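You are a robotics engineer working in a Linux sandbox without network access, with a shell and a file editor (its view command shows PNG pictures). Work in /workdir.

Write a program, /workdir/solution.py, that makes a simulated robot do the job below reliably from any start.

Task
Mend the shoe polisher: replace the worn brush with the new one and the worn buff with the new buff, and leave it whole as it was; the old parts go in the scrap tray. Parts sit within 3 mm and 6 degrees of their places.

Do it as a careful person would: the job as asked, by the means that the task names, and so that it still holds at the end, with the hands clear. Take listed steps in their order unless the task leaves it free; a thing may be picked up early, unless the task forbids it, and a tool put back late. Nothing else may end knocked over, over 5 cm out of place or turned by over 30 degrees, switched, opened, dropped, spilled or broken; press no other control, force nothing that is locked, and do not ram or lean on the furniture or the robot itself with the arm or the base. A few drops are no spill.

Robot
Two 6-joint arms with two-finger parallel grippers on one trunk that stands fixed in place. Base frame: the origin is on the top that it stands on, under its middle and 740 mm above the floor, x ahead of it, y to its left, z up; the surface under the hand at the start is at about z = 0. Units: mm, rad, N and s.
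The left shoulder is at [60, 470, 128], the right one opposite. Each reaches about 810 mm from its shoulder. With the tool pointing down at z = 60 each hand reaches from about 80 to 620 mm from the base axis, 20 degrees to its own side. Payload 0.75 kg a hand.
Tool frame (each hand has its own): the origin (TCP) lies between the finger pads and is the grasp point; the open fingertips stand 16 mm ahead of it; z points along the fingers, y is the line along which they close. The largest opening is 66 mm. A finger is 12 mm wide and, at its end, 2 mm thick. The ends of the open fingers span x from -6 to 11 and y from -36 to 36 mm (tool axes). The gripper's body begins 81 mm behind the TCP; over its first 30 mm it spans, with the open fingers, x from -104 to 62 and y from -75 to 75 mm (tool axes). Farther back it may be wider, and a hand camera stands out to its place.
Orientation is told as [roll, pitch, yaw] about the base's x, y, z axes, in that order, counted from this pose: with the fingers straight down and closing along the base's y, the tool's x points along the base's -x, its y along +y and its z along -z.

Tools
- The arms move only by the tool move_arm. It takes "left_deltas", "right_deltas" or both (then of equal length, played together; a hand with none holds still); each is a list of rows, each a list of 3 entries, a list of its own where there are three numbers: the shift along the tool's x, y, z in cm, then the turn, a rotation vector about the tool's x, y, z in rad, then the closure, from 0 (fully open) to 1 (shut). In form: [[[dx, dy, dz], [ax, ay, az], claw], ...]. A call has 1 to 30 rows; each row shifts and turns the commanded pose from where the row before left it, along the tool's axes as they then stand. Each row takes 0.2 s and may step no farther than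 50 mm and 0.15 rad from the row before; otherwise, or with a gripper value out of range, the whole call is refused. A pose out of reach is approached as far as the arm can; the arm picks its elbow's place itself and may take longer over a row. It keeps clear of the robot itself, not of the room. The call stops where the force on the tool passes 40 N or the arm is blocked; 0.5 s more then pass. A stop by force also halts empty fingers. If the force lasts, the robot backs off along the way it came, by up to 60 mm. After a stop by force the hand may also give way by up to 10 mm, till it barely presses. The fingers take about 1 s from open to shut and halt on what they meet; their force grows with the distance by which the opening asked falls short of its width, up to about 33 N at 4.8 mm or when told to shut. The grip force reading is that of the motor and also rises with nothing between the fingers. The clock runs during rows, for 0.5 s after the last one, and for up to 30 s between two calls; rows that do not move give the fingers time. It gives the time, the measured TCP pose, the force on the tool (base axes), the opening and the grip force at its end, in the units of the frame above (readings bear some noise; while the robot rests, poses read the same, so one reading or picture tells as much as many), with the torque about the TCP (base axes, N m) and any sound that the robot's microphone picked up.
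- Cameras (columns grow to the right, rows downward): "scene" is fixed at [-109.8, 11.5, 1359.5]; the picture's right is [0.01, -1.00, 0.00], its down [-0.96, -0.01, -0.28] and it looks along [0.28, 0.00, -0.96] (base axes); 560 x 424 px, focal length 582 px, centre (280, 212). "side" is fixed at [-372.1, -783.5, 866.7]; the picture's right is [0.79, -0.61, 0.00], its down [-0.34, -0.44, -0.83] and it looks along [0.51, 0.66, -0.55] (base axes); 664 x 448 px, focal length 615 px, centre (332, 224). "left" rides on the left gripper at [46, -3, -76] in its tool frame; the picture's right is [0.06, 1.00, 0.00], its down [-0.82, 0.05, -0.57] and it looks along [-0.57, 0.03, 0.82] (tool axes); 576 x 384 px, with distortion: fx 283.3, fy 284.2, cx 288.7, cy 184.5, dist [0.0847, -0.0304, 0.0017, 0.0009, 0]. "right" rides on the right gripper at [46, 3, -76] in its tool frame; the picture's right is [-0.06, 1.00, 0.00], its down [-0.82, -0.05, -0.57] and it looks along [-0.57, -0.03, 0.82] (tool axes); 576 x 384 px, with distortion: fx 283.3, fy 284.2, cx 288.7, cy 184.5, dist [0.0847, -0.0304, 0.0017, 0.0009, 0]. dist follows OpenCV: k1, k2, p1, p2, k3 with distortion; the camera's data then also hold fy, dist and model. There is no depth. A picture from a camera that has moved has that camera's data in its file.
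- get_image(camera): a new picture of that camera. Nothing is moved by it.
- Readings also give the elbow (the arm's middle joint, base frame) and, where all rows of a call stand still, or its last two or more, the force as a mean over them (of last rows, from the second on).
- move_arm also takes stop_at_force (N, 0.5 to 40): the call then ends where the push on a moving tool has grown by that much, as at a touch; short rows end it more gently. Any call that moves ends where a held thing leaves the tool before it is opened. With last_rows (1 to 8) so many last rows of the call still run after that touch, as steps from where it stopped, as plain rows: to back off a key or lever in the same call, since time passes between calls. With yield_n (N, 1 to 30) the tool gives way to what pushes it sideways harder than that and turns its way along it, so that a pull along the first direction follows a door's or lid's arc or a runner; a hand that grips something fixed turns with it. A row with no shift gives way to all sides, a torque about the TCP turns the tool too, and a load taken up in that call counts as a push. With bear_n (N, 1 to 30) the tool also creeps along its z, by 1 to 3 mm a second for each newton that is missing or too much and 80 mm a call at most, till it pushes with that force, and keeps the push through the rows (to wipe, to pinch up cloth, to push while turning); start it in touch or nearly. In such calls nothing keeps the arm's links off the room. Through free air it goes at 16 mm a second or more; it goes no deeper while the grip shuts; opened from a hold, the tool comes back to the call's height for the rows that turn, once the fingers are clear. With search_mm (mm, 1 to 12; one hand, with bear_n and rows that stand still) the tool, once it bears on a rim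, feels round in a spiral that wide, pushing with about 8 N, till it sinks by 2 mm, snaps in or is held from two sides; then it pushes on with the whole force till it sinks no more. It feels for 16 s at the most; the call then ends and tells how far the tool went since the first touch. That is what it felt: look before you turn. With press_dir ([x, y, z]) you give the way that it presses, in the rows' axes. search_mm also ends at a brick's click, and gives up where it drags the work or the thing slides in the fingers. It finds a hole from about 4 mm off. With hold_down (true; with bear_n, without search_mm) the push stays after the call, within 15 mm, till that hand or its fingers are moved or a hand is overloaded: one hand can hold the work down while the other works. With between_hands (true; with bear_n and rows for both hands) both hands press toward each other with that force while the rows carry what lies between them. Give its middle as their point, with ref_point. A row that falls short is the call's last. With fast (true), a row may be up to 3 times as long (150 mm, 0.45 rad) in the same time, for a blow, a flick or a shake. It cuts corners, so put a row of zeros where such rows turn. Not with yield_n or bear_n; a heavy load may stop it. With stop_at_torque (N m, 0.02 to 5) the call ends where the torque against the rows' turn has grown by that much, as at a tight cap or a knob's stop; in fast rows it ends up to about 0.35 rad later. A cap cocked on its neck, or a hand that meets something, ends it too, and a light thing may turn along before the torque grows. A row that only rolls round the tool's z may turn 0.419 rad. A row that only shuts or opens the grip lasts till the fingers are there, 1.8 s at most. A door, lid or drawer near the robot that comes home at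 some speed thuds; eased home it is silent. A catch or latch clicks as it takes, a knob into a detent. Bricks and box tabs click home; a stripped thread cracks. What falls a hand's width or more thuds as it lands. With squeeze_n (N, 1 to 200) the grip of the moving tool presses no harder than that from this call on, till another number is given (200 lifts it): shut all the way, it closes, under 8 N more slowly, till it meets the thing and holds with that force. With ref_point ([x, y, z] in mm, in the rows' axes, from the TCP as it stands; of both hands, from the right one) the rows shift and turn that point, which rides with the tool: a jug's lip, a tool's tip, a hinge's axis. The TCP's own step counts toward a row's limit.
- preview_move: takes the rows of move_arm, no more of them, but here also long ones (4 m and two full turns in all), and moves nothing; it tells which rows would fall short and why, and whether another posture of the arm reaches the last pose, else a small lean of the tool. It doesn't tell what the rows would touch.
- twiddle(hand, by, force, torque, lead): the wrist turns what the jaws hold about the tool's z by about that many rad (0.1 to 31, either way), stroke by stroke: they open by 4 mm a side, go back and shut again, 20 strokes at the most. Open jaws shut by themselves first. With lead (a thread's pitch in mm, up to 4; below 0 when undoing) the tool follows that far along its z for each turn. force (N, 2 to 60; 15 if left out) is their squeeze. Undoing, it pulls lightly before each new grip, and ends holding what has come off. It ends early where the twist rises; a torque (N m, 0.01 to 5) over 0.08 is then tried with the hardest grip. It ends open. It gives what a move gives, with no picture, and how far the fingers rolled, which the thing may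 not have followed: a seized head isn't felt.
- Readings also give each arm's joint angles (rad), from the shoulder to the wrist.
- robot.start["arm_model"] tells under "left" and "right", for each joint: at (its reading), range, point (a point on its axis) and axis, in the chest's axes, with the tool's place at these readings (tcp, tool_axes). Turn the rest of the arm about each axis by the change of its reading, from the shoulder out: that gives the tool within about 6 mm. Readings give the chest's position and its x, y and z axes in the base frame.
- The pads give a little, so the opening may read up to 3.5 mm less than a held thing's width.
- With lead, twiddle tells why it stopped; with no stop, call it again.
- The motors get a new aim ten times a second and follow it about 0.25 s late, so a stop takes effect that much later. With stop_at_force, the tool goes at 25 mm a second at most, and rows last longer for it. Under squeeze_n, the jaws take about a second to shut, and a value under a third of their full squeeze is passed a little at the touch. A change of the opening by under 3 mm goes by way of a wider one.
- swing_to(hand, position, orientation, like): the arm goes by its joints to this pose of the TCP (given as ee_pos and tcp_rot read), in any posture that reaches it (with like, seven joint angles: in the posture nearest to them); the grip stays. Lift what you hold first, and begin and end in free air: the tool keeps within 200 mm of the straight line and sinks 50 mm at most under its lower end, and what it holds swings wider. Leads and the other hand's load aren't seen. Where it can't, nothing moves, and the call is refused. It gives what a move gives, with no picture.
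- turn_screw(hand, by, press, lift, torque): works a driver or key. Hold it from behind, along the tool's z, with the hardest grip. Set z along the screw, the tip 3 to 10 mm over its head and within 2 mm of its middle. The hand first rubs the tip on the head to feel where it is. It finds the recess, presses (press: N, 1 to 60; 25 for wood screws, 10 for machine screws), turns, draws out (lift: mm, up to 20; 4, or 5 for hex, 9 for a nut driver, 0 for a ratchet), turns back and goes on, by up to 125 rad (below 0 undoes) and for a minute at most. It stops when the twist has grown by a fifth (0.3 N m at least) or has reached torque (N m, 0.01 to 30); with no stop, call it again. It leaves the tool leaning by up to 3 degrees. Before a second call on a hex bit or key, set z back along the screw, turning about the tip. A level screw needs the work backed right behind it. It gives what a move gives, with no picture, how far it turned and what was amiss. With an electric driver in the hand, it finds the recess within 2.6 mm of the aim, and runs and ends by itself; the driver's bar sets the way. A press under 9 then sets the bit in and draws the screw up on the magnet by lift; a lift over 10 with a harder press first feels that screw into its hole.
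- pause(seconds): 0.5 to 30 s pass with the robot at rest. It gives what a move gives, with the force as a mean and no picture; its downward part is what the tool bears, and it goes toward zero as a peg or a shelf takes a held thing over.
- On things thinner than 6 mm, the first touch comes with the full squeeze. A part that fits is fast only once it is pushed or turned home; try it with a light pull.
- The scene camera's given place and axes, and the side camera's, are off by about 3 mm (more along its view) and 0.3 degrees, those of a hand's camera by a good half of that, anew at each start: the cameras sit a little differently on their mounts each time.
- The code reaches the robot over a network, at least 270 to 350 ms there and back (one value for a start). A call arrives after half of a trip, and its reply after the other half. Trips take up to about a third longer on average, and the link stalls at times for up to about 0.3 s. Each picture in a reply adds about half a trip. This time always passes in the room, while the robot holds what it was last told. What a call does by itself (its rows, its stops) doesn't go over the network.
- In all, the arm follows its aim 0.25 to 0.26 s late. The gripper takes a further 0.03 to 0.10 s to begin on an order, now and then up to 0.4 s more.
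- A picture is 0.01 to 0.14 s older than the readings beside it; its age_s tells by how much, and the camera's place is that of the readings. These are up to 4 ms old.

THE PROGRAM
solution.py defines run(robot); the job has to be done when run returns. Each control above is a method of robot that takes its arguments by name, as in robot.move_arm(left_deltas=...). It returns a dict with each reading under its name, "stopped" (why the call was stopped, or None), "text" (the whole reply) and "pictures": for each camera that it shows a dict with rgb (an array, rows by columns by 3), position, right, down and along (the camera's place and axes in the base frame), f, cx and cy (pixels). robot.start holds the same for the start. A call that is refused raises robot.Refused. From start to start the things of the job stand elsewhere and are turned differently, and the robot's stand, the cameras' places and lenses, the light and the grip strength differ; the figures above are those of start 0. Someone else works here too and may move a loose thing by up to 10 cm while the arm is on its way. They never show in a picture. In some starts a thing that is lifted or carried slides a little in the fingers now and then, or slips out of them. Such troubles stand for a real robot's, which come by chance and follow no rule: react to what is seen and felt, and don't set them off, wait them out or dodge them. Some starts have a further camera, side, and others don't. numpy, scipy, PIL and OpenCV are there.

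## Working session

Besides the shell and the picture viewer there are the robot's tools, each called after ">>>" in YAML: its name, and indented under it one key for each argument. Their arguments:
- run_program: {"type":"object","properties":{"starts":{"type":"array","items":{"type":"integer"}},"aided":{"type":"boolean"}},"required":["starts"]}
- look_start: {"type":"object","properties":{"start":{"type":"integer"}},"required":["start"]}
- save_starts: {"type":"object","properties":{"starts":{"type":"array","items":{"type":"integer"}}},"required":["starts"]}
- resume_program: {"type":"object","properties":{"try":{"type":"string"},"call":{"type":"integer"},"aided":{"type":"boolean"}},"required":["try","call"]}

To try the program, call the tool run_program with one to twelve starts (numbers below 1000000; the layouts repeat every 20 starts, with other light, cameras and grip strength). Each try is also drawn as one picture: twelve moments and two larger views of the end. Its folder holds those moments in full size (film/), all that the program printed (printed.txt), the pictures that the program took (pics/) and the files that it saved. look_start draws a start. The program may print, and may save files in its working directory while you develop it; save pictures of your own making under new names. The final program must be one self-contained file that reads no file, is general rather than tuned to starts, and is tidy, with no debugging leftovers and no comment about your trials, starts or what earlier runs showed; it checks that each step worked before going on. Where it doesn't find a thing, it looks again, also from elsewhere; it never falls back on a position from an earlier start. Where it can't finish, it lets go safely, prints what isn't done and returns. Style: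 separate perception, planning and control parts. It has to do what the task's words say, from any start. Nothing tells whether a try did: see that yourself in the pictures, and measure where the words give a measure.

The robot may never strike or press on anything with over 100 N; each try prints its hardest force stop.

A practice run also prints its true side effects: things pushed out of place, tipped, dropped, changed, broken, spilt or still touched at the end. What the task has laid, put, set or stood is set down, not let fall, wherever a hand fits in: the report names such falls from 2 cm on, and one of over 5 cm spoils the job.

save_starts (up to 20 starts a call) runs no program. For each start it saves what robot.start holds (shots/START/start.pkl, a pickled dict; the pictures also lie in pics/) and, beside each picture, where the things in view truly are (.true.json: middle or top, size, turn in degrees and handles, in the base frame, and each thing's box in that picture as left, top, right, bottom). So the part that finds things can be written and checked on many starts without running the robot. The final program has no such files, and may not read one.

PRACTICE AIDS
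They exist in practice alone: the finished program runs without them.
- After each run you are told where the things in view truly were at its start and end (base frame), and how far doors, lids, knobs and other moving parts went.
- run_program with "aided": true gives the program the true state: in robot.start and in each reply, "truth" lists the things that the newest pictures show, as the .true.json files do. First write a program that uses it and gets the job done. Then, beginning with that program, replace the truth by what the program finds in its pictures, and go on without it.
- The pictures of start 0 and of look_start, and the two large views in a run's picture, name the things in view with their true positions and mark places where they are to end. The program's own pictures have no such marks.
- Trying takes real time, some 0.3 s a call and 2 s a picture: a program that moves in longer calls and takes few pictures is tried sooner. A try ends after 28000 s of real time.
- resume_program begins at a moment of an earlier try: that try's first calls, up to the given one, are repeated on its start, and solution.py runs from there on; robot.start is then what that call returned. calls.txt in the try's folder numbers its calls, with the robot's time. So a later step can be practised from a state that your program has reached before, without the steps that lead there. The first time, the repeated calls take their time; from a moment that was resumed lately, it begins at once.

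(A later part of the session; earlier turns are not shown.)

```bash
cd /workdir && cat src/a_head.py src/b_view.py src/g_things.py
```

```text
"""Mend the shoe polisher: change its brush and its buff for the new ones.

Each end of the shaft carries a wheel, a spacer and a snap-on cap.  The hand on
that side takes the three off, lays the worn wheel in the scrap tray and puts the
new wheel, the spacer and the cap back on.  The arms' readings are off by an
amount that changes with the posture, so each grasp and each insertion is aimed
with the hand's own camera.

Parts of this file: geometry, perception, planning, control, the job.
Units: mm, rad, N, in the robot's base frame.
"""
import itertools

import cv2
import numpy as np
from scipy import sparse
from scipy.sparse.csgraph import connected_components
from scipy.spatial import cKDTree
from scipy.spatial.transform import Rotation


class Mishap(Exception):
    """A step did not work; it may be tried again."""


class Failure(Exception):
    """The job cannot be finished."""


# =============================================================================
# Geometry
# =============================================================================
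UP = np.array([0.0, 0.0, 1.0])
AHEAD = np.array([1.0, 0.0, 0.0])
TOOL_DOWN = np.diag([-1.0, 1.0, -1.0])


def unit(v):
    v = np.asarray(v, float)
    return v / np.linalg.norm(v)


def level(v):
    """The horizontal direction of a vector."""
    return unit([v[0], v[1], 0.0])


def turn(vector):
    """The rotation matrix of a rotation vector."""
    return cv2.Rodrigues(np.asarray(vector, float))[0]


def turn_of(matrix):
    """The rotation vector of a rotation matrix."""
    return cv2.Rodrigues(matrix)[0][:, 0]


def turn_between(a, b):
    """The smallest rotation that takes direction a to direction b."""
    normal = np.cross(a, b)
    sine = np.linalg.norm(normal)
    return turn(normal / max(sine, 1e-9) * np.arctan2(sine, a @ b))


def angle_between(a, b):
    return float(np.arctan2(np.linalg.norm(np.cross(a, b)), a @ b))


def frame(z, x=None):
    """Axes (as columns) with the given z, and with x as near as can be to the given x."""
    z = unit(z)
    if x is None:
        x = UP if abs(z[2]) < 0.9 else AHEAD
    x = unit(x - z * (x @ z))
    return np.column_stack([x, np.cross(z, x), z])


def heading(yaw):
    return np.array([np.cos(yaw), np.sin(yaw), 0.0])


def on_bench(point):
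    """Whether a point lies in the part of the bench that the arms can work on."""
    return -60 < point[0] < 680 and abs(point[1]) < 580


def grid(reach, step):
    """Horizontal shifts that cover a disc, the shortest first."""
    line = np.arange(-np.floor(reach / step), reach / step + 1e-6) * step
    shifts = np.array([[x, y, 0.0] for x in line for y in line if np.hypot(x, y) <= reach + step / 2])
    return shifts[np.argsort(np.linalg.norm(shifts, axis=1), kind="stable")]


def circle(radius, z, count=16):
    return np.array([heading(angle) * radius + UP * z for angle in np.arange(count) * 2 * np.pi / count])


def nearest_axes(columns):
    """Exact axes from rounded ones."""
    return Rotation.from_matrix(np.array(columns, float).T).as_matrix()


def cross_matrices(vectors):
    return np.cross(np.eye(3), vectors[:, None])


class Pose:
    """A place p and axes R."""

    def __init__(self, p, R):
        self.p, self.R = np.array(p, float), np.array(R, float)

    @property
    def axis(self):
        return self.R[:, 2]

    def __mul__(self, other):
        return Pose(self.p + self.R @ other.p, self.R @ other.R)

    def inverse(self):
        return Pose(-self.R.T @ self.p, self.R.T)

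    def apply(self, points):
        return np.asarray(points) @ self.R.T + self.p

    def local(self, points):
        return (np.asarray(points) - self.p) @ self.R

    def moved(self, shift):
        return Pose(self.p + shift, self.R)

    def along(self, distance):
        return self.moved(self.axis * distance)

    def spun(self, vector):
        """This pose turned about its own axes."""
        return Pose(self.p, self.R @ turn(vector))

    def flipped(self):
        return self.spun([np.pi, 0, 0])

    def nudged(self, step):
        """This pose shifted by step[:3] and turned about its place by step[3:]."""
        return Pose(self.p + step[:3], turn(step[3:]) @ self.R)

    def step_to(self, other):
        return np.concatenate([other.p - self.p, turn_of(other.R @ self.R.T)])

    def towards(self, other, share):
        return self.nudged(self.step_to(other) * share)


def tool_reading(reply, side):
    angles = reply[side + "_tcp_rot"]
    return Pose(reply[side + "_ee_pos"], Rotation.from_euler("xyz", angles).as_matrix() @ TOOL_DOWN)


def camera_reading(picture):
    return Pose(picture["position"], nearest_axes([picture[name] for name in ("right", "down", "along")]))


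class Linkage:
    """An arm's joints and camera, with the errors of its readings.

    errors: shift and turn of the arm's foot, offsets of the six joints, shift and turn of
    the camera on its mount.  Joint angles are always those that the motors read.
    """

    spread = np.array([5.0] * 3 + [0.008] * 3 + [0.012] * 3 + [0.06] * 3 + [1.8] * 3 + [0.003] * 3)

    def __init__(self, start, side):
        model = start["arm_model"][side]
        chest = Pose(start["chest position"], nearest_axes(start["chest axes"]))
        self.moving = [i for i, (low, high) in enumerate(model["range"]) if high > low]
        self.zero = np.array(model["at"])[self.moving]
        self.limits = np.array(model["range"])[self.moving]
        self.points = chest.apply(np.array(model["point"])[self.moving])
        self.axes = np.array([chest.R @ unit(model["axis"][i]) for i in self.moving])
        self.tool = chest * Pose(model["tcp"], nearest_axes(model["tool_axes"]))
        self.mount = tool_reading(start, side).inverse() * camera_reading(start["pictures"][side])
        self.shoulder = self.points[1]
        self.errors = np.zeros(18)

    def unfold(self, joints):
        """The tool's pose as it is read, and the joints' places and axes."""
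        R, shift = np.eye(3), np.zeros(3)
        points, axes = np.empty((6, 3)), np.empty((6, 3))
        for i, angle in enumerate(joints - self.zero):
            points[i], axes[i] = R @ self.points[i] + shift, R @ self.axes[i]
            R = R @ turn(self.axes[i] * angle)
            shift = points[i] - R @ self.points[i]
        return Pose(shift, R) * self.tool, points, axes

    def solve(self, reading, joints):
        """The joint angles, next to the given ones, at which the tool reads so."""
        scale = np.array([1, 1, 1, 200, 200, 200.0])
        for _ in range(40):
            tool, points, axes = self.unfold(joints)
            miss = tool.step_to(reading) * scale
            if miss @ miss < 1e-4:
                break
            rates = np.hstack([np.cross(axes, tool.p - points), axes]) * scale
            step = np.linalg.solve(rates @ rates.T + np.eye(6), rates @ miss)
            joints = joints + step / max(1.0, np.abs(step).max() / 0.3)
        return joints

    def _foot(self, errors):
        R = turn(errors[3:6])
        return Pose(errors[:3] + self.shoulder - R @ self.shoulder, R)

    def true_tool(self, joints, errors=None):
        errors = self.errors if errors is None else errors
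        return self._foot(errors) * self.unfold(joints + errors[6:12])[0]

    def true_camera(self, joints, errors):
        return self.true_tool(joints, errors) * self.mount.nudged(errors[12:])

    def joints_for(self, pose, joints):
        """The joint angles, next to the given ones, that put the tool truly at this pose."""
        offsets = self.errors[6:12]
        return self.solve(self._foot(self.errors).inverse() * pose, joints + offsets) - offsets


class Stand:
    """A fixed camera, with the errors of its given place."""

    spread = np.array([3.5] * 3 + [0.005] * 3)

    def __init__(self, picture):
        self.given = camera_reading(picture)
        self.errors = np.zeros(6)

    def true_camera(self, joints, errors):
        return self.given.nudged(errors)


# =============================================================================
# Perception: pictures
# =============================================================================
FINGER_SECTIONS = [(17, -4, 10, 2), (-15, -10, 19, 11), (-45, -20, 28, 22), (-60, -22, 30, 24)]
"""A finger's cross-sections: tool z, least and greatest tool x, thickness."""

WOOD = np.array([0.07, -0.24])
COLOURS = {"green": (-1.5, -0.2, -0.2, 0.28), "red": (0.24, 4.0, -0.1, 0.6), "brown": (0.22, 0.9, -0.8, -0.12),
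           "yellow": (-0.1, 0.24, -3.0, -0.36), "table": (-0.07, 0.08, -0.12, 0.08)}
"""Ranges of log(red / green) and log(blue / green), counted from those of the table's wood."""


class View:
    """A picture, taken from a Stand or from a Linkage whose fingers hide part of it."""

    def __init__(self, picture, carrier, joints=None, opening=0.0):
        self.rgb = np.asarray(picture["rgb"], np.float32)
        self.height, self.width = self.rgb.shape[:2]
        self.focal = np.array([picture["f"], picture.get("fy", picture["f"])], float)
        self.centre = np.array([picture["cx"], picture["cy"]], float) - 0.5
        self.dist = np.array(picture.get("dist", np.zeros(5)), float)
        self.carrier, self.joints, self.opening = carrier, joints, opening
        if joints is not None:
            self.joints = carrier.solve(camera_reading(picture) * carrier.mount.inverse(), joints)
        self.place()
        self.covered = np.zeros((self.height, self.width), np.uint8)
        if joints is not None:
            self._cover_fingers()
        red, green, blue = cv2.split(cv2.GaussianBlur(self.rgb, (0, 0), 0.7))
        self.tones = cv2.merge([(red + green + blue) / 3, 1.3 * (red - green), 1.3 * (green - blue)])
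        self.redness = np.log((red + 6) * (blue + 6) / (green + 6) ** 2)
        self._edge_maps, self._chroma, self._sums = None, None, {}

    def place(self):
        """Work out the camera's pose from what is now known of its carrier's errors."""
        self.pose = self.carrier.true_camera(self.joints, self.carrier.errors)
        self.tool = None if self.joints is None else self.carrier.true_tool(self.joints)

    def _cover_fingers(self):
        for side in (-1, 1):
            corners = np.array([[x, side * (self.opening / 2 + y), z]
                                for z, x0, x1, thick in FINGER_SECTIONS
                                for x in (x0, x1) for y in (0, thick)])
            seen = self.pose.local(self.tool.apply(corners))
            pixels = seen[:, :2] / np.maximum(seen[:, 2:], 8.0) * self.focal + self.centre
            cv2.fillConvexPoly(self.covered, cv2.convexHull(pixels.astype(np.int32)), 1)
        self.covered = cv2.dilate(self.covered, np.ones((9, 9), np.uint8))

    def project(self, points):
        seen = self.pose.local(points)
        xy = seen[..., :2] / np.maximum(seen[..., 2:], 1.0)
        x, y = xy[..., 0], xy[..., 1]
        r2 = np.minimum(x * x + y * y, 2.0)
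        k1, k2, p1, p2, k3 = self.dist
        gain = 1 + r2 * (k1 + r2 * (k2 + r2 * k3))
        bent = np.stack([x * gain + 2 * p1 * x * y + p2 * (r2 + 2 * x * x),
                         y * gain + p1 * (r2 + 2 * y * y) + 2 * p2 * x * y], -1)
        return bent * self.focal + self.centre

    def slopes(self, pixels):
        """The pixels' places on the plane one unit ahead of the camera."""
        bent = (np.asarray(pixels, float).reshape(-1, 1, 2) - self.centre) / self.focal
        return cv2.undistortPoints(bent, np.eye(3), self.dist)[:, 0]

    def rays(self, pixels):
        """Unit directions in the base frame through these pixels."""
        xy = self.slopes(pixels)
        rays = np.column_stack([xy, np.ones(len(xy))]) @ self.pose.R.T
        return rays / np.linalg.norm(rays, axis=1, keepdims=True)

    def at_height(self, pixels, z):
        """Where the rays through these pixels reach the height z."""
        rays = self.rays(pixels)
        return self.pose.p + rays * ((z - self.pose.p[2]) / np.minimum(rays[:, 2:], -1e-3))

    def pixel_size(self, point):
        return max(self.pose.local(point)[2], 30.0) / self.focal[0]

    def shows(self, points, margin=3):
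        """Which points lie in the picture and not behind a finger."""
        pixels = np.round(self.project(points)).astype(int)
        limit = np.array([self.width, self.height]) - 1
        shown = np.all((pixels >= margin) & (pixels <= limit - margin), -1)
        shown &= self.pose.local(points)[..., 2] > 25
        pixels = np.clip(pixels, 0, limit)
        covered = self.covered[pixels[..., 1], pixels[..., 0]] > 0
        if self.tool is not None:
            covered &= np.abs(self.tool.local(points)[..., 1]) > self.opening / 2 - 3
        return shown & ~covered

    def sample(self, image, pixels, how=cv2.INTER_LINEAR):
        """The image's values at an array of pixel positions."""
        flat = np.asarray(pixels, np.float32).reshape(len(pixels), -1, 2)
        values = cv2.remap(image, flat, None, how, borderMode=cv2.BORDER_REPLICATE)
        return values.reshape(pixels.shape[:-1] + image.shape[2:])

    def coloured(self, colour):
        """Which pixels have this colour."""
        if self._chroma is None:
            logs = np.log(cv2.GaussianBlur(self.rgb, (0, 0), 0.9) + 6)
            chroma = logs[..., [0, 2]] - logs[..., 1:2]
            wood = np.all(np.abs(chroma - WOOD) < 0.15, -1) & (logs[..., 1] > np.median(logs[..., 1]))
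            reference = np.median(chroma[wood], 0) if wood.sum() > 2000 else WOOD
            self._chroma = chroma - reference, logs[..., 1] - np.percentile(logs[..., 1], 80)
        (chroma, light), (r0, r1, b0, b1) = self._chroma, COLOURS[colour]
        inside = (chroma[..., 0] > r0) & (chroma[..., 0] < r1) & (chroma[..., 1] > b0) & (chroma[..., 1] < b1)
        return inside & (self.covered == 0) & (light > (-0.8 if colour == "table" else -2.3))

    def running_sums(self, colour):
        """Along each row, the sum of the evidence for a thing of this colour; bare table counts against."""
        if colour not in self._sums:
            evidence = np.pad(self.coloured(colour) - 0.7 * self.coloured("table"), 1)
            self._sums[colour] = (np.cumsum(evidence, 1) - evidence / 2).astype(np.float32)
        return self._sums[colour]

    def blobs(self, mask, height, least):
        """The places, at this height, of the mask's patches that cover at least so many square mm."""
        mask = cv2.morphologyEx(mask.astype(np.uint8), cv2.MORPH_CLOSE, np.ones((3, 3)))
        _, _, stats, middles = cv2.connectedComponentsWithStats(mask)
        if len(stats) < 2:
            return []
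        places = self.at_height(middles[1:], height)
        areas = stats[1:, 4] * (self.pose.local(places)[:, 2] / self.focal[0]) ** 2
        return [places[i] for i in np.argsort(-areas) if areas[i] > least and on_bench(places[i])]

    def edge_maps(self, count=12):
        """For each direction of a normal, how strong an edge there is near each pixel (0 to 1)."""
        if self._edge_maps is None:
            light = cv2.GaussianBlur(self.tones[..., 0], (0, 0), 4) + 20
            gx = cv2.Sobel(self.tones, cv2.CV_32F, 1, 0, scale=1 / 8) / light[..., None]
            gy = cv2.Sobel(self.tones, cv2.CV_32F, 0, 1, scale=1 / 8) / light[..., None]
            xx, xy, yy = (cv2.GaussianBlur((a * b).sum(2), (0, 0), 0.8)
                          for a, b in ((gx, gx), (gx, gy), (gy, gy)))
            maps = []
            for angle in np.arange(count) * np.pi / count:
                c, s = float(np.cos(angle)), float(np.sin(angle))
                across = c * c * xx + 2 * c * s * xy + s * s * yy
                strength = np.sqrt(np.maximum(across - 4 * (xx + yy - across), 0))
                maps.append(strength / (strength + 0.04))
            self._edge_maps = np.array(maps)
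        return self._edge_maps


# =============================================================================
# Perception: the things of the job
# =============================================================================
AXIS_HEIGHT = 95.0
PIN_TIP = 166.3
"""Places on the shaft are told as distances from the polisher's middle."""
CRADLED_HEIGHT = 62.5
TRAY_HALF = np.array([15.0, 67.5, 145.0])
TRAY_FLOOR = 4.0


class Kind:
    """A kind of part; its z axis points outward on the shaft, and seat is the place of its middle."""

    def __init__(self, radius, half, seat, width, body):
        self.radius, self.half, self.seat, self.width, self.body = radius, half, seat, width, body
        self.skin = np.vstack([drum_corners(r, -half, half) for r in np.arange(radius, 0, -16)])

    def depth_below(self, pose):
        """How far the part reaches below its middle at this pose."""
        rise = abs(pose.axis[2])
        return self.half * rise + self.radius * np.sqrt(max(1 - rise ** 2, 0))


def mirrored(corners):
    return [(-z, radius) for z, radius in corners[::-1]] + corners


CAP = Kind(14.0, 12.0, 164.3, 28.0, Turned(
    [(-12, 0), (-12, 13.9), (10.7, 13.9), (12, 12.7), (12, 0)], red=True))
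SPACER = Kind(21.0, 7.0, 144.8, 42.0, Turned(
    mirrored([(7, 21), (7, 0)]), rings=mirrored([(7, 21), (7, 7.7)])))
WHEEL = Kind(54.0, 18.0, 119.0, 35.0, Turned(
    mirrored([(18, 53), (18, 0)]), rings=mirrored([(18, 22), (18, 7.5)]), fuzzy=[(-19, 19)]))
MOTOR = [(52, 49.9), (66, 43.5), (75, 29.4), (75, 12), (95, 12), (95, 24), (100.7, 24)]
BARE_POLISHER = Turned(
    mirrored(MOTOR + [(100.7, 5.9), (152.6, 5.9), (152.6, 3.9), (PIN_TIP, 3.9), (PIN_TIP, 0)]),
    rings=mirrored([(50.3, 50.2)]))
WHOLE_POLISHER = Turned(
    mirrored(MOTOR + [(100.7, 54), (137, 54), (137, 21), (152, 21), (152, 13.9), (174.7, 13.9),
                      (176, 12.7), (176, 0)]),
    rings=mirrored([(50.3, 50.2)]), fuzzy=[(-138, -100), (100, 138)])


class Part:
    """A loose part and where it was last seen or left."""

    def __init__(self, name, kind, pose, figure=None):
        self.name, self.kind, self.pose, self.figure = name, kind, pose, figure
        self.cradle, self.lost = None, False


class End:
    """One end of the shaft with its parts; the frame's z points outward from the polisher's middle."""

    def __init__(self, name, pose, new):
        self.name, self.pose, self.new = name, pose, new
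        self.worn = Part("worn " + name, WHEEL, pose.along(WHEEL.seat))
        self.spacer = Part(name + " spacer", SPACER, pose.along(SPACER.seat))
        self.cap = Part(name + " cap", CAP, pose.along(CAP.seat))

    def place_of(self, pose):
        return self.pose.local(pose.p)[2]

    def carries(self, part):
        """Whether the part is on the shaft."""
        x, y, place = self.pose.local(part.pose.p)
        return np.hypot(x, y) < 6 and 0 < place - part.kind.half < PIN_TIP


def find_polisher(views, guess):
    """The polisher's exact pose, its z axis pointing to the robot's left."""
    fit = locate(views, WHOLE_POLISHER, [guess.moved(UP * dz) for dz in (-3, 0, 3)], 10,
                 [4, 8, 8, 0.03, 0.01, 0.01], UP)
    axis = fit.pose.axis * np.sign(fit.pose.axis[1])
    return Fit(Pose(fit.pose.p, frame(axis)), fit.score, fit.length)


def rim_lightness(views, wheel):
    """How light the top of a wheel's rim looks beside the table; bristles are lighter than a worn buff."""
    angles = np.linspace(-0.6, 0.6, 15)
    rim = wheel.apply([[52 * np.cos(a), 52 * np.sin(a), z] for a in angles for z in range(-10, 11, 4)])
    shares = []
    for view in views:
        shown = view.shows(rim)
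        if shown.mean() > 0.7 and view.coloured("table").sum() > 2000:
            light = view.sample(view.tones, view.project(rim[shown])[None])[0, :, 0]
            shares.append(np.percentile(light, 85) / np.median(view.tones[..., 0][view.coloured("table")]))
    return float(np.median(shares)) if shares else 0.0


def find_on_shaft(views, end, part, screens):
    """A part that sits somewhere on the shaft."""
    places = np.arange(part.kind.seat - 2, PIN_TIP + part.kind.half, 3.0)
    guesses = [end.pose.along(place) for place in places]
    fits = [refine(views, part.kind.body, guess, guess, [0.7, 0.7, 4, 0.02, 0.02, 0.01], screens)
            for guess in guesses]
    return max(fits, key=lambda fit: fit.score * min(fit.length / 60, 1))


def find_in_hand(view, kind, expected, screens=()):
    """A held part, which may have slid along the finger pads or tipped between them.

    The y axis of the expected pose of a cap or spacer is the line along which the fingers close.
    """
    if kind is WHEEL:
        return locate([view], kind.body, [expected], 25, [15, 15, 0.5, 0.02, 0.02, 0.01],
                      expected.axis, screens, expected)
    guesses = [expected.moved(view.pose.axis * depth).spun([0, tip, 0])
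               for depth in (0, -4, 4, -8, 8) for tip in (0, -0.17, 0.17, -0.35, 0.35)]
    return locate([view], kind.body, guesses, 10, [6, 0.8, 6, 0.02, 0.2, 0.01], None, screens, expected)


def resting_poses(kind, point, floor):
    """The ways in which a part can rest with its middle over the point."""
    place = np.array([point[0], point[1], floor])
    standing = Pose(place + UP * kind.half, np.eye(3))
    yaws = np.arange(8) * np.pi / 8
    return [standing] + [Pose(place + UP * kind.radius, frame(heading(yaw))) for yaw in yaws]


def resting_slack(pose):
    """How a resting part may move without leaving its support."""
    return [8, 8, 0.8, 0.02, 0.02, 0.01] if abs(pose.axis[2]) > 0.7 else [0.8, 8, 8, 0.3, 0.02, 0.01]


def find_resting(views, kind, guesses, reach, screens):
    """A part that rests within reach of one of the guesses."""
    best = Fit(guesses[0], 0.0, 0.0)
    for standing in (True, False):
        alike = [guess for guess in guesses if (abs(guess.axis[2]) > 0.7) == standing]
        if alike:
            fit = locate(views, kind.body, alike, reach, resting_slack(alike[0]), UP, screens)
            best = max(best, fit, key=lambda entry: entry.score)
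    return best


def find_strays(view, kind, floor, screens):
    """The fits of a part anywhere in the picture, the best first; floor gives the height of the ground."""
    edges = cv2.blur(view.edge_maps().max(0), (9, 9)) * (view.covered == 0)
    starts = []
    for v, u in itertools.product(range(24, view.height, 48), range(24, view.width, 48)):
        place = view.at_height([[u, v]], kind.half)[0]
        size = view.pixel_size(place)
        if on_bench(place) and size < 1.6 and edges[v - 24:v + 24, u - 24:u + 24].max() > 0.2:
            starts += sweep(view, kind.body, resting_poses(kind, place, floor(place)), 30 * size, UP, screens, 2)
    fits = [refine([view], kind.body, start, start, resting_slack(start), screens) for start in starts]
    return sorted((fit for fit in fits if fit.length > 45), key=lambda fit: -fit.score)
```

```bash
cd /workdir && cat src/i_control.py src/j_job.py
```

```text
# =============================================================================
# Control
# =============================================================================
class Arm:
    """Moves one arm by its joint angles, making up for the play that friction leaves in them."""

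    def __init__(self, robot, side):
        self.robot, self.side = robot, side
        self.linkage = Linkage(robot.start, side)
        self.closure, self.held, self.hold = 0.0, None, None
        self.bias, self.way = np.zeros(6), np.zeros(6)
        self.play = np.array([7, 7, 7, 5, 4, 5]) * 1e-3
        self._read(robot.start)
        self.aim = self.joints.copy()

    @property
    def pose(self):
        return self.linkage.true_tool(self.joints)

    def _read(self, reply):
        angles = np.array(reply[self.side + "_joint angles"])[self.linkage.moving]
        self.joints = self.linkage.solve(tool_reading(reply, self.side), angles)
        self.opening = reply[self.side + "_grip_width"]
        self.heard = str(reply.get("heard") or "")

    def _send(self, aims, **options):
        """Command these joint angles in turn; tell whether the call ran to its end."""
        rows, last = [], self.linkage.unfold(self.aim)[0]
        for aim in aims:
            span = last.step_to(self.linkage.unfold(aim)[0])
            count = int(max(np.linalg.norm(span[:3]) / 45, np.linalg.norm(span[3:]) / 0.135)) + 1
            for _ in range(count):
                shift, spin = span.reshape(2, 3) @ last.R / count
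                rows.append([(shift / 10).tolist(), spin.tolist(), self.closure])
                last = last.nudged(span / count)
        self.aim, stopped = aims[-1], None
        while rows and not stopped:
            reply = self.robot.move_arm(**{self.side + "_deltas": rows[:30]}, **options)
            rows, stopped = rows[30:], reply["stopped"]
            self._read(reply)
        if stopped or "bear_n" in options:
            self.aim, self.way = self.joints + self.bias, np.zeros(6)
        self._follow_load()
        return not stopped

    def _follow_load(self):
        part = self.held
        if part is not None:
            part.pose = self.pose * self.hold
            if self.opening < 0.5 * part.kind.width:
                self.held, part.lost = None, True
                raise Mishap(f"the {part.name} slipped out of the fingers")

    def follow(self, path, free=True, **options):
        """Go through these joint angles; free says that nothing is touched on the way."""
        start, lag, way, passed = self.joints, self.aim - self.joints, self.way, self.joints
        aims = []
        for joints, coming in zip(path, [*path[1:], path[-1]]):
            moves = np.abs(coming - passed) > 0.001
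            way, passed = np.where(moves, np.sign(coming - passed), way), np.where(moves, joints, passed)
            lag = np.where(moves, self.bias + self.play * way, lag)
            aims.append(joints + lag)
        if not self._send(aims, **options):
            return False
        if free:
            self._learn(np.abs(path - start).max(0), way)
        self.way = way
        return True

    def _learn(self, travel, way):
        """Take in how far each joint came to rest from its aim."""
        surprise = np.where(travel > 0.001, self.aim - self.joints - self.bias - self.play * way, 0)
        short = travel.max() < 0.1
        reversed_ = (way * self.way < 0) & short
        self.play = np.clip(self.play + 0.35 * reversed_ * way * surprise, 0.001, 0.03)
        bias = self.bias + np.where(reversed_, 0.35, 0.7 if short else 1.0) * surprise
        self.bias = np.clip(bias, -0.025, 0.025)
        self.aim = self.aim - (bias - self.bias)

    def relax(self):
        """Stop pressing on whatever is touched."""
        lag = np.clip(self.aim - self.joints, self.bias - self.play, self.bias + self.play)
        self._send([self.joints + lag])

    def feel_in(self, direction):
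        """Press this way, feel round for a hole and push into it."""
        self._send([self.aim], bear_n=10, search_mm=3, press_dir=(direction @ self.pose.R).tolist())

    def grip(self, opening):
        self.closure = float(np.clip(1 - opening / 66, 0, 1))
        self._send([self.aim])

    def look(self):
        picture = self.robot.get_image(camera=self.side)["pictures"][self.side]
        return View(picture, self.linkage, self.joints, self.opening)


class Hand:
    """An arm with its planner: the moves from which the job is made."""

    def __init__(self, room, arm, other):
        self.arm, self.plan = arm, Planner(room, arm, other)

    def miss(self, goal):
        span = self.arm.pose.step_to(goal)
        return max(np.linalg.norm(span[:3]), 60 * np.linalg.norm(span[3:]))

    def travel(self, goal):
        """Go to a pose in free air, round whatever stands between."""
        if goal is None:
            raise Mishap("no pose was found that the arm can take")
        if self.miss(goal) > 3 and not (self.arm.follow(self.plan.route(goal)) and self.miss(goal) < 15):
            raise Mishap("the arm was held up on its way")

    def line(self, goal, step=20.0, limit=None, free=True):
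        """Go straight; with a limit, stop where the push grows by that many newtons."""
        path = self.plan.line(self.arm.pose, self.arm.joints, goal, step)[1:]
        return len(path) == 0 or self.arm.follow(path, free, **({"stop_at_force": limit} if limit else {}))

    def settle(self, goal, tolerance=0.7):
        for _ in range(4):
            if self.miss(goal) > tolerance:
                self.line(goal)

    def close_on(self, part, tool):
        """From its standoff, put the fingers round a part and shut them."""
        arm, standoff = self.arm, self.arm.pose
        if self.line(tool, 5, limit=15) and self.miss(tool) < 5:
            self.settle(tool, 1.0)
            arm.grip(0)
            if -4 < arm.opening - part.kind.width < 2:
                arm.held, arm.hold = part, arm.pose.inverse() * regular(part.pose, arm.pose)
                arm.hold.p[1] = 0.0
                return
            arm.grip(opening_for(part.kind))
        self.line(standoff, free=False)
        raise Mishap(f"the fingers did not get hold of the {part.name}")

    def let_go(self, opening=None):
        arm = self.arm
        arm.relax()
        part, arm.held = arm.held, None
        arm.grip(opening or opening_for(part.kind))

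    def withdraw(self):
        self.line(self.arm.pose.along(-STANDOFF))

    def set_down(self, floor):
        """Lower the held part until the ground, at this height, bears it."""
        arm, part = self.arm, self.arm.held
        tool = arm.pose.moved(UP * (floor + part.kind.depth_below(part.pose) - part.pose.p[2]))
        self.settle(tool.moved(UP * 12), 1.5)
        self.line(tool.moved(-UP), 2, limit=8, free=False)


# =============================================================================
# The job
# =============================================================================
SURE = 0.42
"""The least score of an outline that counts as a sighting."""


class Job:
    def __init__(self, robot):
        self.robot = robot
        left, right = Arm(robot, "left"), Arm(robot, "right")
        self.room = Room([left.linkage.shoulder, right.linkage.shoulder])
        self.hands = [Hand(self.room, left, right), Hand(self.room, right, left)]
        self.stands = {name: Stand(picture) for name, picture in robot.start["pictures"].items()
                       if name in ("scene", "side")}
        self.overview, self.ends = None, []
        self.to_do = ["replacing the brush", "replacing the buff"]

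    def do(self):
        self.take_stock()
        for end in self.ends:
            Repair(self, end).do()
            self.to_do.pop(0)

    def look_from(self, name):
        return View(self.robot.get_image(camera=name)["pictures"][name], self.stands[name])

    def rest(self, hand):
        hand.travel(hand.plan.rest())

    def lookouts(self):
        """Fresh pictures of the bench: from the fixed cameras first, then from the hands."""
        for name in self.stands:
            yield self.look_from(name)
        for hand in self.hands:
            side = np.sign(hand.arm.linkage.shoulder[1])
            for x, y in itertools.product((230, 390), (60, 270)):
                pose = hand.plan.viewpoint(np.array([x, y * side, 0.0]), 430, 1.25)
                if pose is not None:
                    hand.travel(pose)
                    yield hand.arm.look()
            self.rest(hand)

    def find_figure(self, figure, height, name):
        for view in itertools.chain([self.overview], self.lookouts()):
            fit = figure.find(view, height)
            if fit.score > 0.4:
                return fit.pose
        raise Failure(f"the {name} is nowhere to be seen")

    def take_stock(self):
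        """Find the things of the job, and calibrate the arms."""
        room = self.room
        for hand in self.hands:
            self.rest(hand)
        self.overview = self.look_from("scene")
        room.polisher = self.find_figure(POLISHER_FIGURE, AXIS_HEIGHT, "polisher")
        if room.polisher.axis[1] < 0:
            room.polisher = room.polisher.flipped()
        room.tray = self.find_figure(TRAY_FIGURE, TRAY_HALF[0], "scrap tray")
        new = {name: Part("new " + name, WHEEL, None, WHEEL_FIGURES[colour])
               for name, colour in (("brush", "brown"), ("buff", "yellow"))}
        for part in new.values():
            place_in_cradle(part, self.find_figure(part.figure, CRADLED_HEIGHT, part.name))
        self.set_up_ends(["brush", "buff"], new)

        survey = Survey()
        survey.add(self.overview)
        for shift in (0, 40):
            for hand, end in zip(self.hands, self.ends):
                if survey.support.get(hand.arm.linkage, 0) < 6:
                    self.tour(hand, end.pose.moved(AHEAD * shift), survey)
            survey.adjust()
        fit = find_polisher(survey.views[1:], room.polisher)
        if fit.score < SURE or min(survey.support.get(hand.arm.linkage, 0) for hand in self.hands) < 4:
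            raise Failure("the polisher cannot be located well enough")
        room.polisher = fit.pose
        room.tray = TRAY_FIGURE.match([self.overview], room.tray, 20, 0.1).pose
        for part in new.values():
            place_in_cradle(part, part.figure.match([self.overview], part.pose, 20, 0.2).pose)
        left, right = (rim_lightness(survey.views, fit.pose.along(side * WHEEL.seat)) for side in (1, -1))
        self.set_up_ends(["brush", "buff"] if left >= right else ["buff", "brush"], new)
        self.ends.sort(key=lambda end: end.name != "brush")
        room.note_clutter(survey.points)

    def set_up_ends(self, names, new):
        poses = self.room.polisher, self.room.polisher.flipped()
        self.ends = [End(name, pose, new[name]) for name, pose in zip(names, poses)]
        self.room.parts = [part for end in self.ends for part in (end.worn, end.spacer, end.cap, end.new)]

    def tour(self, hand, end, survey):
        for pose in hand.plan.survey_poses(end):
            hand.travel(pose)
            survey.add(hand.arm.look())
        self.rest(hand)

    def keep_up(self):
        """See whether someone has moved the tray or a new wheel."""
        view = self.look_from("scene")
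        self.room.tray = followed(view, TRAY_FIGURE, self.room.tray)
        for end in self.ends:
            if end.new.cradle is not None and abs(end.new.pose.p[2] - CRADLED_HEIGHT) < 3:
                place_in_cradle(end.new, followed(view, end.new.figure, end.new.pose))
        return view

    def stand_clear(self):
        """Put down whatever is still held, and take both hands away."""
        for hand in self.hands:
            try:
                if hand.arm.held is not None:
                    self.put_down(hand)
                self.rest(hand)
            except Mishap as mishap:
                print(f"The {hand.arm.side} hand is not clear: {mishap}.")

    def is_bare(self, points):
        """Whether the table was seen to be free at these points."""
        view = self.overview
        seen = view.sample(view.coloured("table").astype(np.float32), view.project(points * [1, 1, 0])[None])
        return bool(view.shows(points).all() and seen.mean() > 0.8)

    def check_hold(self, arm, watcher):
        """See, with the watching arm's camera, how the part sits in the arm's fingers."""
        part = arm.held
        fit = find_in_hand(watcher.look(), part.kind, part.pose, self.room.screens([part]))
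        if fit.score > SURE:
            part.pose = regular(fit.pose, arm.pose)
            arm.hold = arm.pose.inverse() * part.pose

    def put_down(self, hand):
        """Set the held part down on a free spot of the table."""
        arm, part = hand.arm, hand.arm.held
        side = np.sign(arm.linkage.shoulder[1]) * self.room.polisher.axis
        near = self.room.polisher.p + 150 * side - 110 * AHEAD
        tool = hand.plan.parking(near, self.is_bare) or hand.plan.parking(near, lambda points: True)
        if tool is None:
            raise Mishap(f"there is no room to put the {part.name} down")
        hand.travel(tool.moved(UP * 25))
        if part.kind is not WHEEL:
            self.check_hold(arm, arm)
        hand.set_down(0.0)
        hand.let_go()
        if part.kind is not WHEEL:
            part.pose = Pose(part.pose.p * [1, 1, 0] + UP * part.kind.half, np.eye(3))
        hand.line(arm.pose.along(-STANDOFF).moved(UP * 10))


def place_in_cradle(part, pose):
    part.pose, part.cradle = pose, pose.moved(UP * (13 - pose.p[2]))


def followed(view, figure, pose):
    """A thing's pose, changed only if the picture clearly shows it somewhere else."""
    evidence, area = figure.cover([view], pose, np.zeros((1, 3)))
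    fit = figure.match([view], pose, 120, 0.6)
    return fit.pose if fit.score > max(evidence[0] / area + 0.06, 0.25) else pose


class Repair:
    """The work on one end of the shaft, by the hand on that side; the other hand lends its camera."""

    def __init__(self, job, end):
        self.job, self.room, self.end = job, job.room, end
        self.hand, self.helper = job.hands if end.pose.axis[1] > 0 else job.hands[::-1]
        self.arm, self.plan = self.hand.arm, self.hand.plan

    def do(self):
        end = self.end
        self.job.rest(self.helper)
        for step, part in ((self.make_way, end.new), (self.park, end.cap), (self.park, end.spacer),
                           (self.make_way, end.new), (self.scrap, end.worn),
                           (self.mount, end.new), (self.mount, end.spacer), (self.mount, end.cap)):
            self.persist(step, part)
        self.job.rest(self.hand)

    def persist(self, step, part):
        for _ in range(6):
            try:
                return step(part)
            except Mishap as mishap:
                print(f"Trying again: {mishap}.")
        raise Failure(f"the {part.name} could not be handled")

    # -- finding ------------------------------------------------------------------------------
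    def sight(self, part, view):
        """The part's pose, if the view shows it at or next to where it is thought to be."""
        screens = self.room.screens([part])
        if self.end.carries(part):
            fit = find_on_shaft([view], self.end, part, screens)
        elif part.figure is not None:
            fit = part.figure.match([view], part.pose, 14, 0.2)
        else:
            fit = find_resting([view], part.kind, [part.pose], 14, screens)
        return fit.pose if fit.score > SURE else None

    def seek(self, part):
        """Look for a part that is not where it was thought to be."""
        part.lost, tried = True, []
        if self.seek_on_shaft(part):
            return
        for view in self.views_round(part.pose.p * [1, 1, 0]):
            for guess in self.candidates(part, view):
                if all(np.linalg.norm(guess.p - place) > 12 for place in tried):
                    tried.append(guess.p)
                    if self.confirm(part, guess, view):
                        return
        raise Failure(f"the {part.name} is nowhere to be seen")

    def view_of(self, target, distance, elevation, away=None):
        """A picture of the target from the working hand, or None if it cannot get there."""
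        try:
            self.hand.travel(self.plan.viewpoint(target, distance, elevation, away))
        except Mishap:
            return None
        return self.arm.look()

    def views_round(self, place):
        """Pictures of the table, from over this place outward."""
        for shift in grid(450, 170):
            if on_bench(place + shift):
                view = self.view_of(place + shift, 270, 1.2)
                if view is not None:
                    yield view

    def seek_on_shaft(self, part):
        end = self.end
        if Solid(end.pose.along(150), [30, 45]).distances(part.pose.p) > 0:
            return False
        view = self.view_of(end.pose.along(160).p, 170, 0.8, end.pose.axis)
        fit = view and find_on_shaft([view], end, part, self.room.screens([part]))
        if fit and fit.score > SURE:
            part.pose, part.lost = fit.pose, False
        return not part.lost

    def candidates(self, part, view):
        """Poses at which the view may show a lost part."""
        room, poses = self.room, []
        if part.figure is not None:
            fit = part.figure.find(view, CRADLED_HEIGHT)
            poses += [fit.pose] if fit.score > SURE else []
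        for fit in find_strays(view, part.kind, room.floor, room.screens([part])):
            if fit.score > 0.5 and room.distances(fit.pose.p[None], [part])[0] > 5:
                poses.append(fit.pose)
        return poses[:3]

    def confirm(self, part, guess, first_view):
        """Take a close look at a place where the lost part may be."""
        view = self.view_of(guess.p, 130 + 1.5 * part.kind.radius, 0.95)
        if view is None:
            return False
        if guess.p[2] == CRADLED_HEIGHT:
            fit = part.figure.match([first_view, view], guess, 20, 0.3)
            if fit.score > SURE:
                place_in_cradle(part, fit.pose)
        else:
            guesses = [guess] + resting_poses(part.kind, guess.p, self.room.floor(guess.p))
            fit = find_resting([first_view, view], part.kind, guesses, 20, self.room.screens([part]))
        if fit.score > SURE:
            part.pose, part.lost = fit.pose, False
        return not part.lost

    # -- taking -------------------------------------------------------------------------------
    def take_hold(self, part):
        """Find the part and shut the fingers on it."""
        hand, arm = self.hand, self.arm
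        if arm.held is part:
            return
        arm.grip(66)
        for _ in range(4):
            if part.lost:
                self.seek(part)
            planned, tool = part.pose, self.plan.grasp(part, self.end.carries(part))
            hand.travel(tool and tool.along(-STANDOFF))
            if part is self.end.worn and self.end.carries(part):
                break
            pose = self.sight(part, arm.look())
            if pose is None:
                part.lost = True
                continue
            shift, part.pose = np.linalg.norm(pose.p - part.pose.p), pose
            if shift < 10:
                break
        else:
            raise Mishap(f"the {part.name} keeps out of sight")
        tool = self.plan.grasp_like(part, planned, tool)
        arm.grip(opening_for(part.kind))
        hand.settle(tool.along(-STANDOFF), 1.5)
        hand.close_on(part, tool)

    def fetch(self, part):
        """Take the part and draw it off the shaft, or lift it from where it rests."""
        hand, end = self.hand, self.end
        self.take_hold(part)
        if end.carries(part):
            for more in (0, 8):
                out = PIN_TIP + 7 + part.kind.half - end.place_of(part.pose)
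                if out > 3:
                    hand.line(self.arm.pose.moved(end.pose.axis * (out + more)), 5, limit=30, free=False)
            if end.carries(part):
                raise Mishap(f"the {part.name} does not come off")
        elif part.pose.p[2] < 75:
            hand.line(self.arm.pose.moved(UP * (30 if part.kind is WHEEL else 20)), 8, free=False)

    # -- steps --------------------------------------------------------------------------------
    def make_way(self, part):
        """Slide the new wheel aside in its cradle if it stands in the way of the parts that come off."""
        self.job.keep_up()
        if not np.any(self.plan.way_making(self.end)):
            return
        self.take_hold(part)
        shift = self.plan.way_making(self.end)
        if shift is not None and np.any(shift):
            self.hand.line(self.arm.pose.moved(shift + 3 * unit(shift)), 4, limit=20, free=False)
        self.hand.let_go()
        place_in_cradle(part, Pose(part.pose.p, frame(level(part.pose.axis))))
        self.hand.withdraw()

    def park(self, part):
        self.fetch(part)
        self.job.put_down(self.hand)
        pose = self.sight(part, self.arm.look())
        if pose is None:
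            self.seek(part)
        else:
            part.pose = pose

    def scrap(self, part):
        """Lay the worn wheel flat in the tray."""
        hand, arm = self.hand, self.arm
        self.fetch(part)
        plan = self.plan.scrapping(part, arm.hold, self.tray_halves()) or self.plan.scrapping(part, arm.hold, (-1, 1))
        if plan is None:
            raise Mishap("there is no room in the tray")
        tool, away, lying = plan
        hand.travel(tool.moved(UP * 45))
        hand.settle(tool.moved(UP * 30), 2.0)
        hand.set_down(TRAY_FLOOR)
        hand.let_go(66)
        part.pose = lying
        hand.line(arm.pose.moved(away * 38), 6, free=False)
        hand.line(arm.pose.along(-20).moved(UP * 35))
        pose = self.sight(part, arm.look())
        if pose is None:
            self.seek(part)
        else:
            part.pose = pose
        if not self.room.in_tray(part.pose.p, 25):
            raise Mishap(f"the {part.name} is not in the tray")

    def tray_halves(self):
        """The halves of the tray that this hand may fill and still leave the other hand one that it can use."""
        waiting = [end.worn for end in self.job.ends if end is not self.end and end.carries(end.worn)]
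        hold = hold_for(WHEEL, 0).inverse()
        return [half for half in (-1, 1) if all(self.helper.plan.scrapping(worn, hold, [-half]) for worn in waiting)]

    def mount(self, part):
        """Slide the part onto the shaft and push it home."""
        hand, arm, end, kind = self.hand, self.arm, self.end, part.kind
        if kind is WHEEL:
            self.job.keep_up()
            watch = end.pose.along(PIN_TIP + 14).p
            self.helper.travel(self.helper.plan.viewpoint(watch, 375, 0.61, -end.pose.axis - 0.25 * AHEAD))
        self.fetch(part)
        plan = self.plan.mounting(end)
        if plan is None:
            self.job.put_down(hand)
            raise Mishap(f"the {part.name} is badly held")
        arm.hold, seat = plan
        before = seat.along(PIN_TIP + (14 if kind is WHEEL else 8) + kind.half - kind.seat)
        hand.travel(before * arm.hold.inverse())
        for aside in PROBES:
            self.job.check_hold(arm, self.helper.arm if kind is WHEEL else arm)
            offset = seat.R @ np.append(aside, 0)
            hand.settle(before.moved(offset) * arm.hold.inverse(), 0.6)
            if self.push_home(part, seat.moved(offset)):
                break
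            hand.line(before * arm.hold.inverse(), 5, free=False)
        else:
            raise Mishap(f"the {part.name} does not go onto the shaft")
        hand.let_go()
        part.pose = end.pose.along(end.place_of(part.pose))
        hand.withdraw()
        if kind is WHEEL:
            self.job.rest(self.helper)
        else:
            pose = self.sight(part, arm.look())
            if pose is None or end.place_of(pose) > kind.seat + (1.5 if kind is CAP else 5):
                raise Mishap(f"the {part.name} is not in its place")
            part.pose = pose

    def push_home(self, part, seat):
        hand, arm, kind = self.hand, self.arm, part.kind
        first = 4 if kind is CAP else -2
        hand.line(seat.along(first) * arm.hold.inverse(), 3, limit=12, free=False)
        short = self.end.place_of(part.pose) - kind.seat
        if kind is WHEEL and 3.5 < short < 54:
            arm.feel_in(-seat.axis)
            hand.line(seat.along(first) * arm.hold.inverse(), 3, limit=12, free=False)
            short = self.end.place_of(part.pose) - kind.seat
        if kind is not CAP:
            return short < 3.5
        if short > 9:
            return False
        for _ in range(3):
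            hand.line(arm.pose.moved(-seat.axis * 8), 2, limit=30, free=False)
            if "snap" in arm.heard:
                return True
        return self.end.place_of(part.pose) - kind.seat < 1.5


PROBES = [(0, 0), (0, 0), (1.5, 0), (-1.5, 0), (0, 1.5), (0, -1.5)]


def run(robot):
    job = Job(robot)
    try:
        job.do()
    except (Failure, Mishap, robot.Refused) as trouble:
        print(f"Not done: {' and '.join(job.to_do)}, because {trouble}.")
    job.stand_clear()
```

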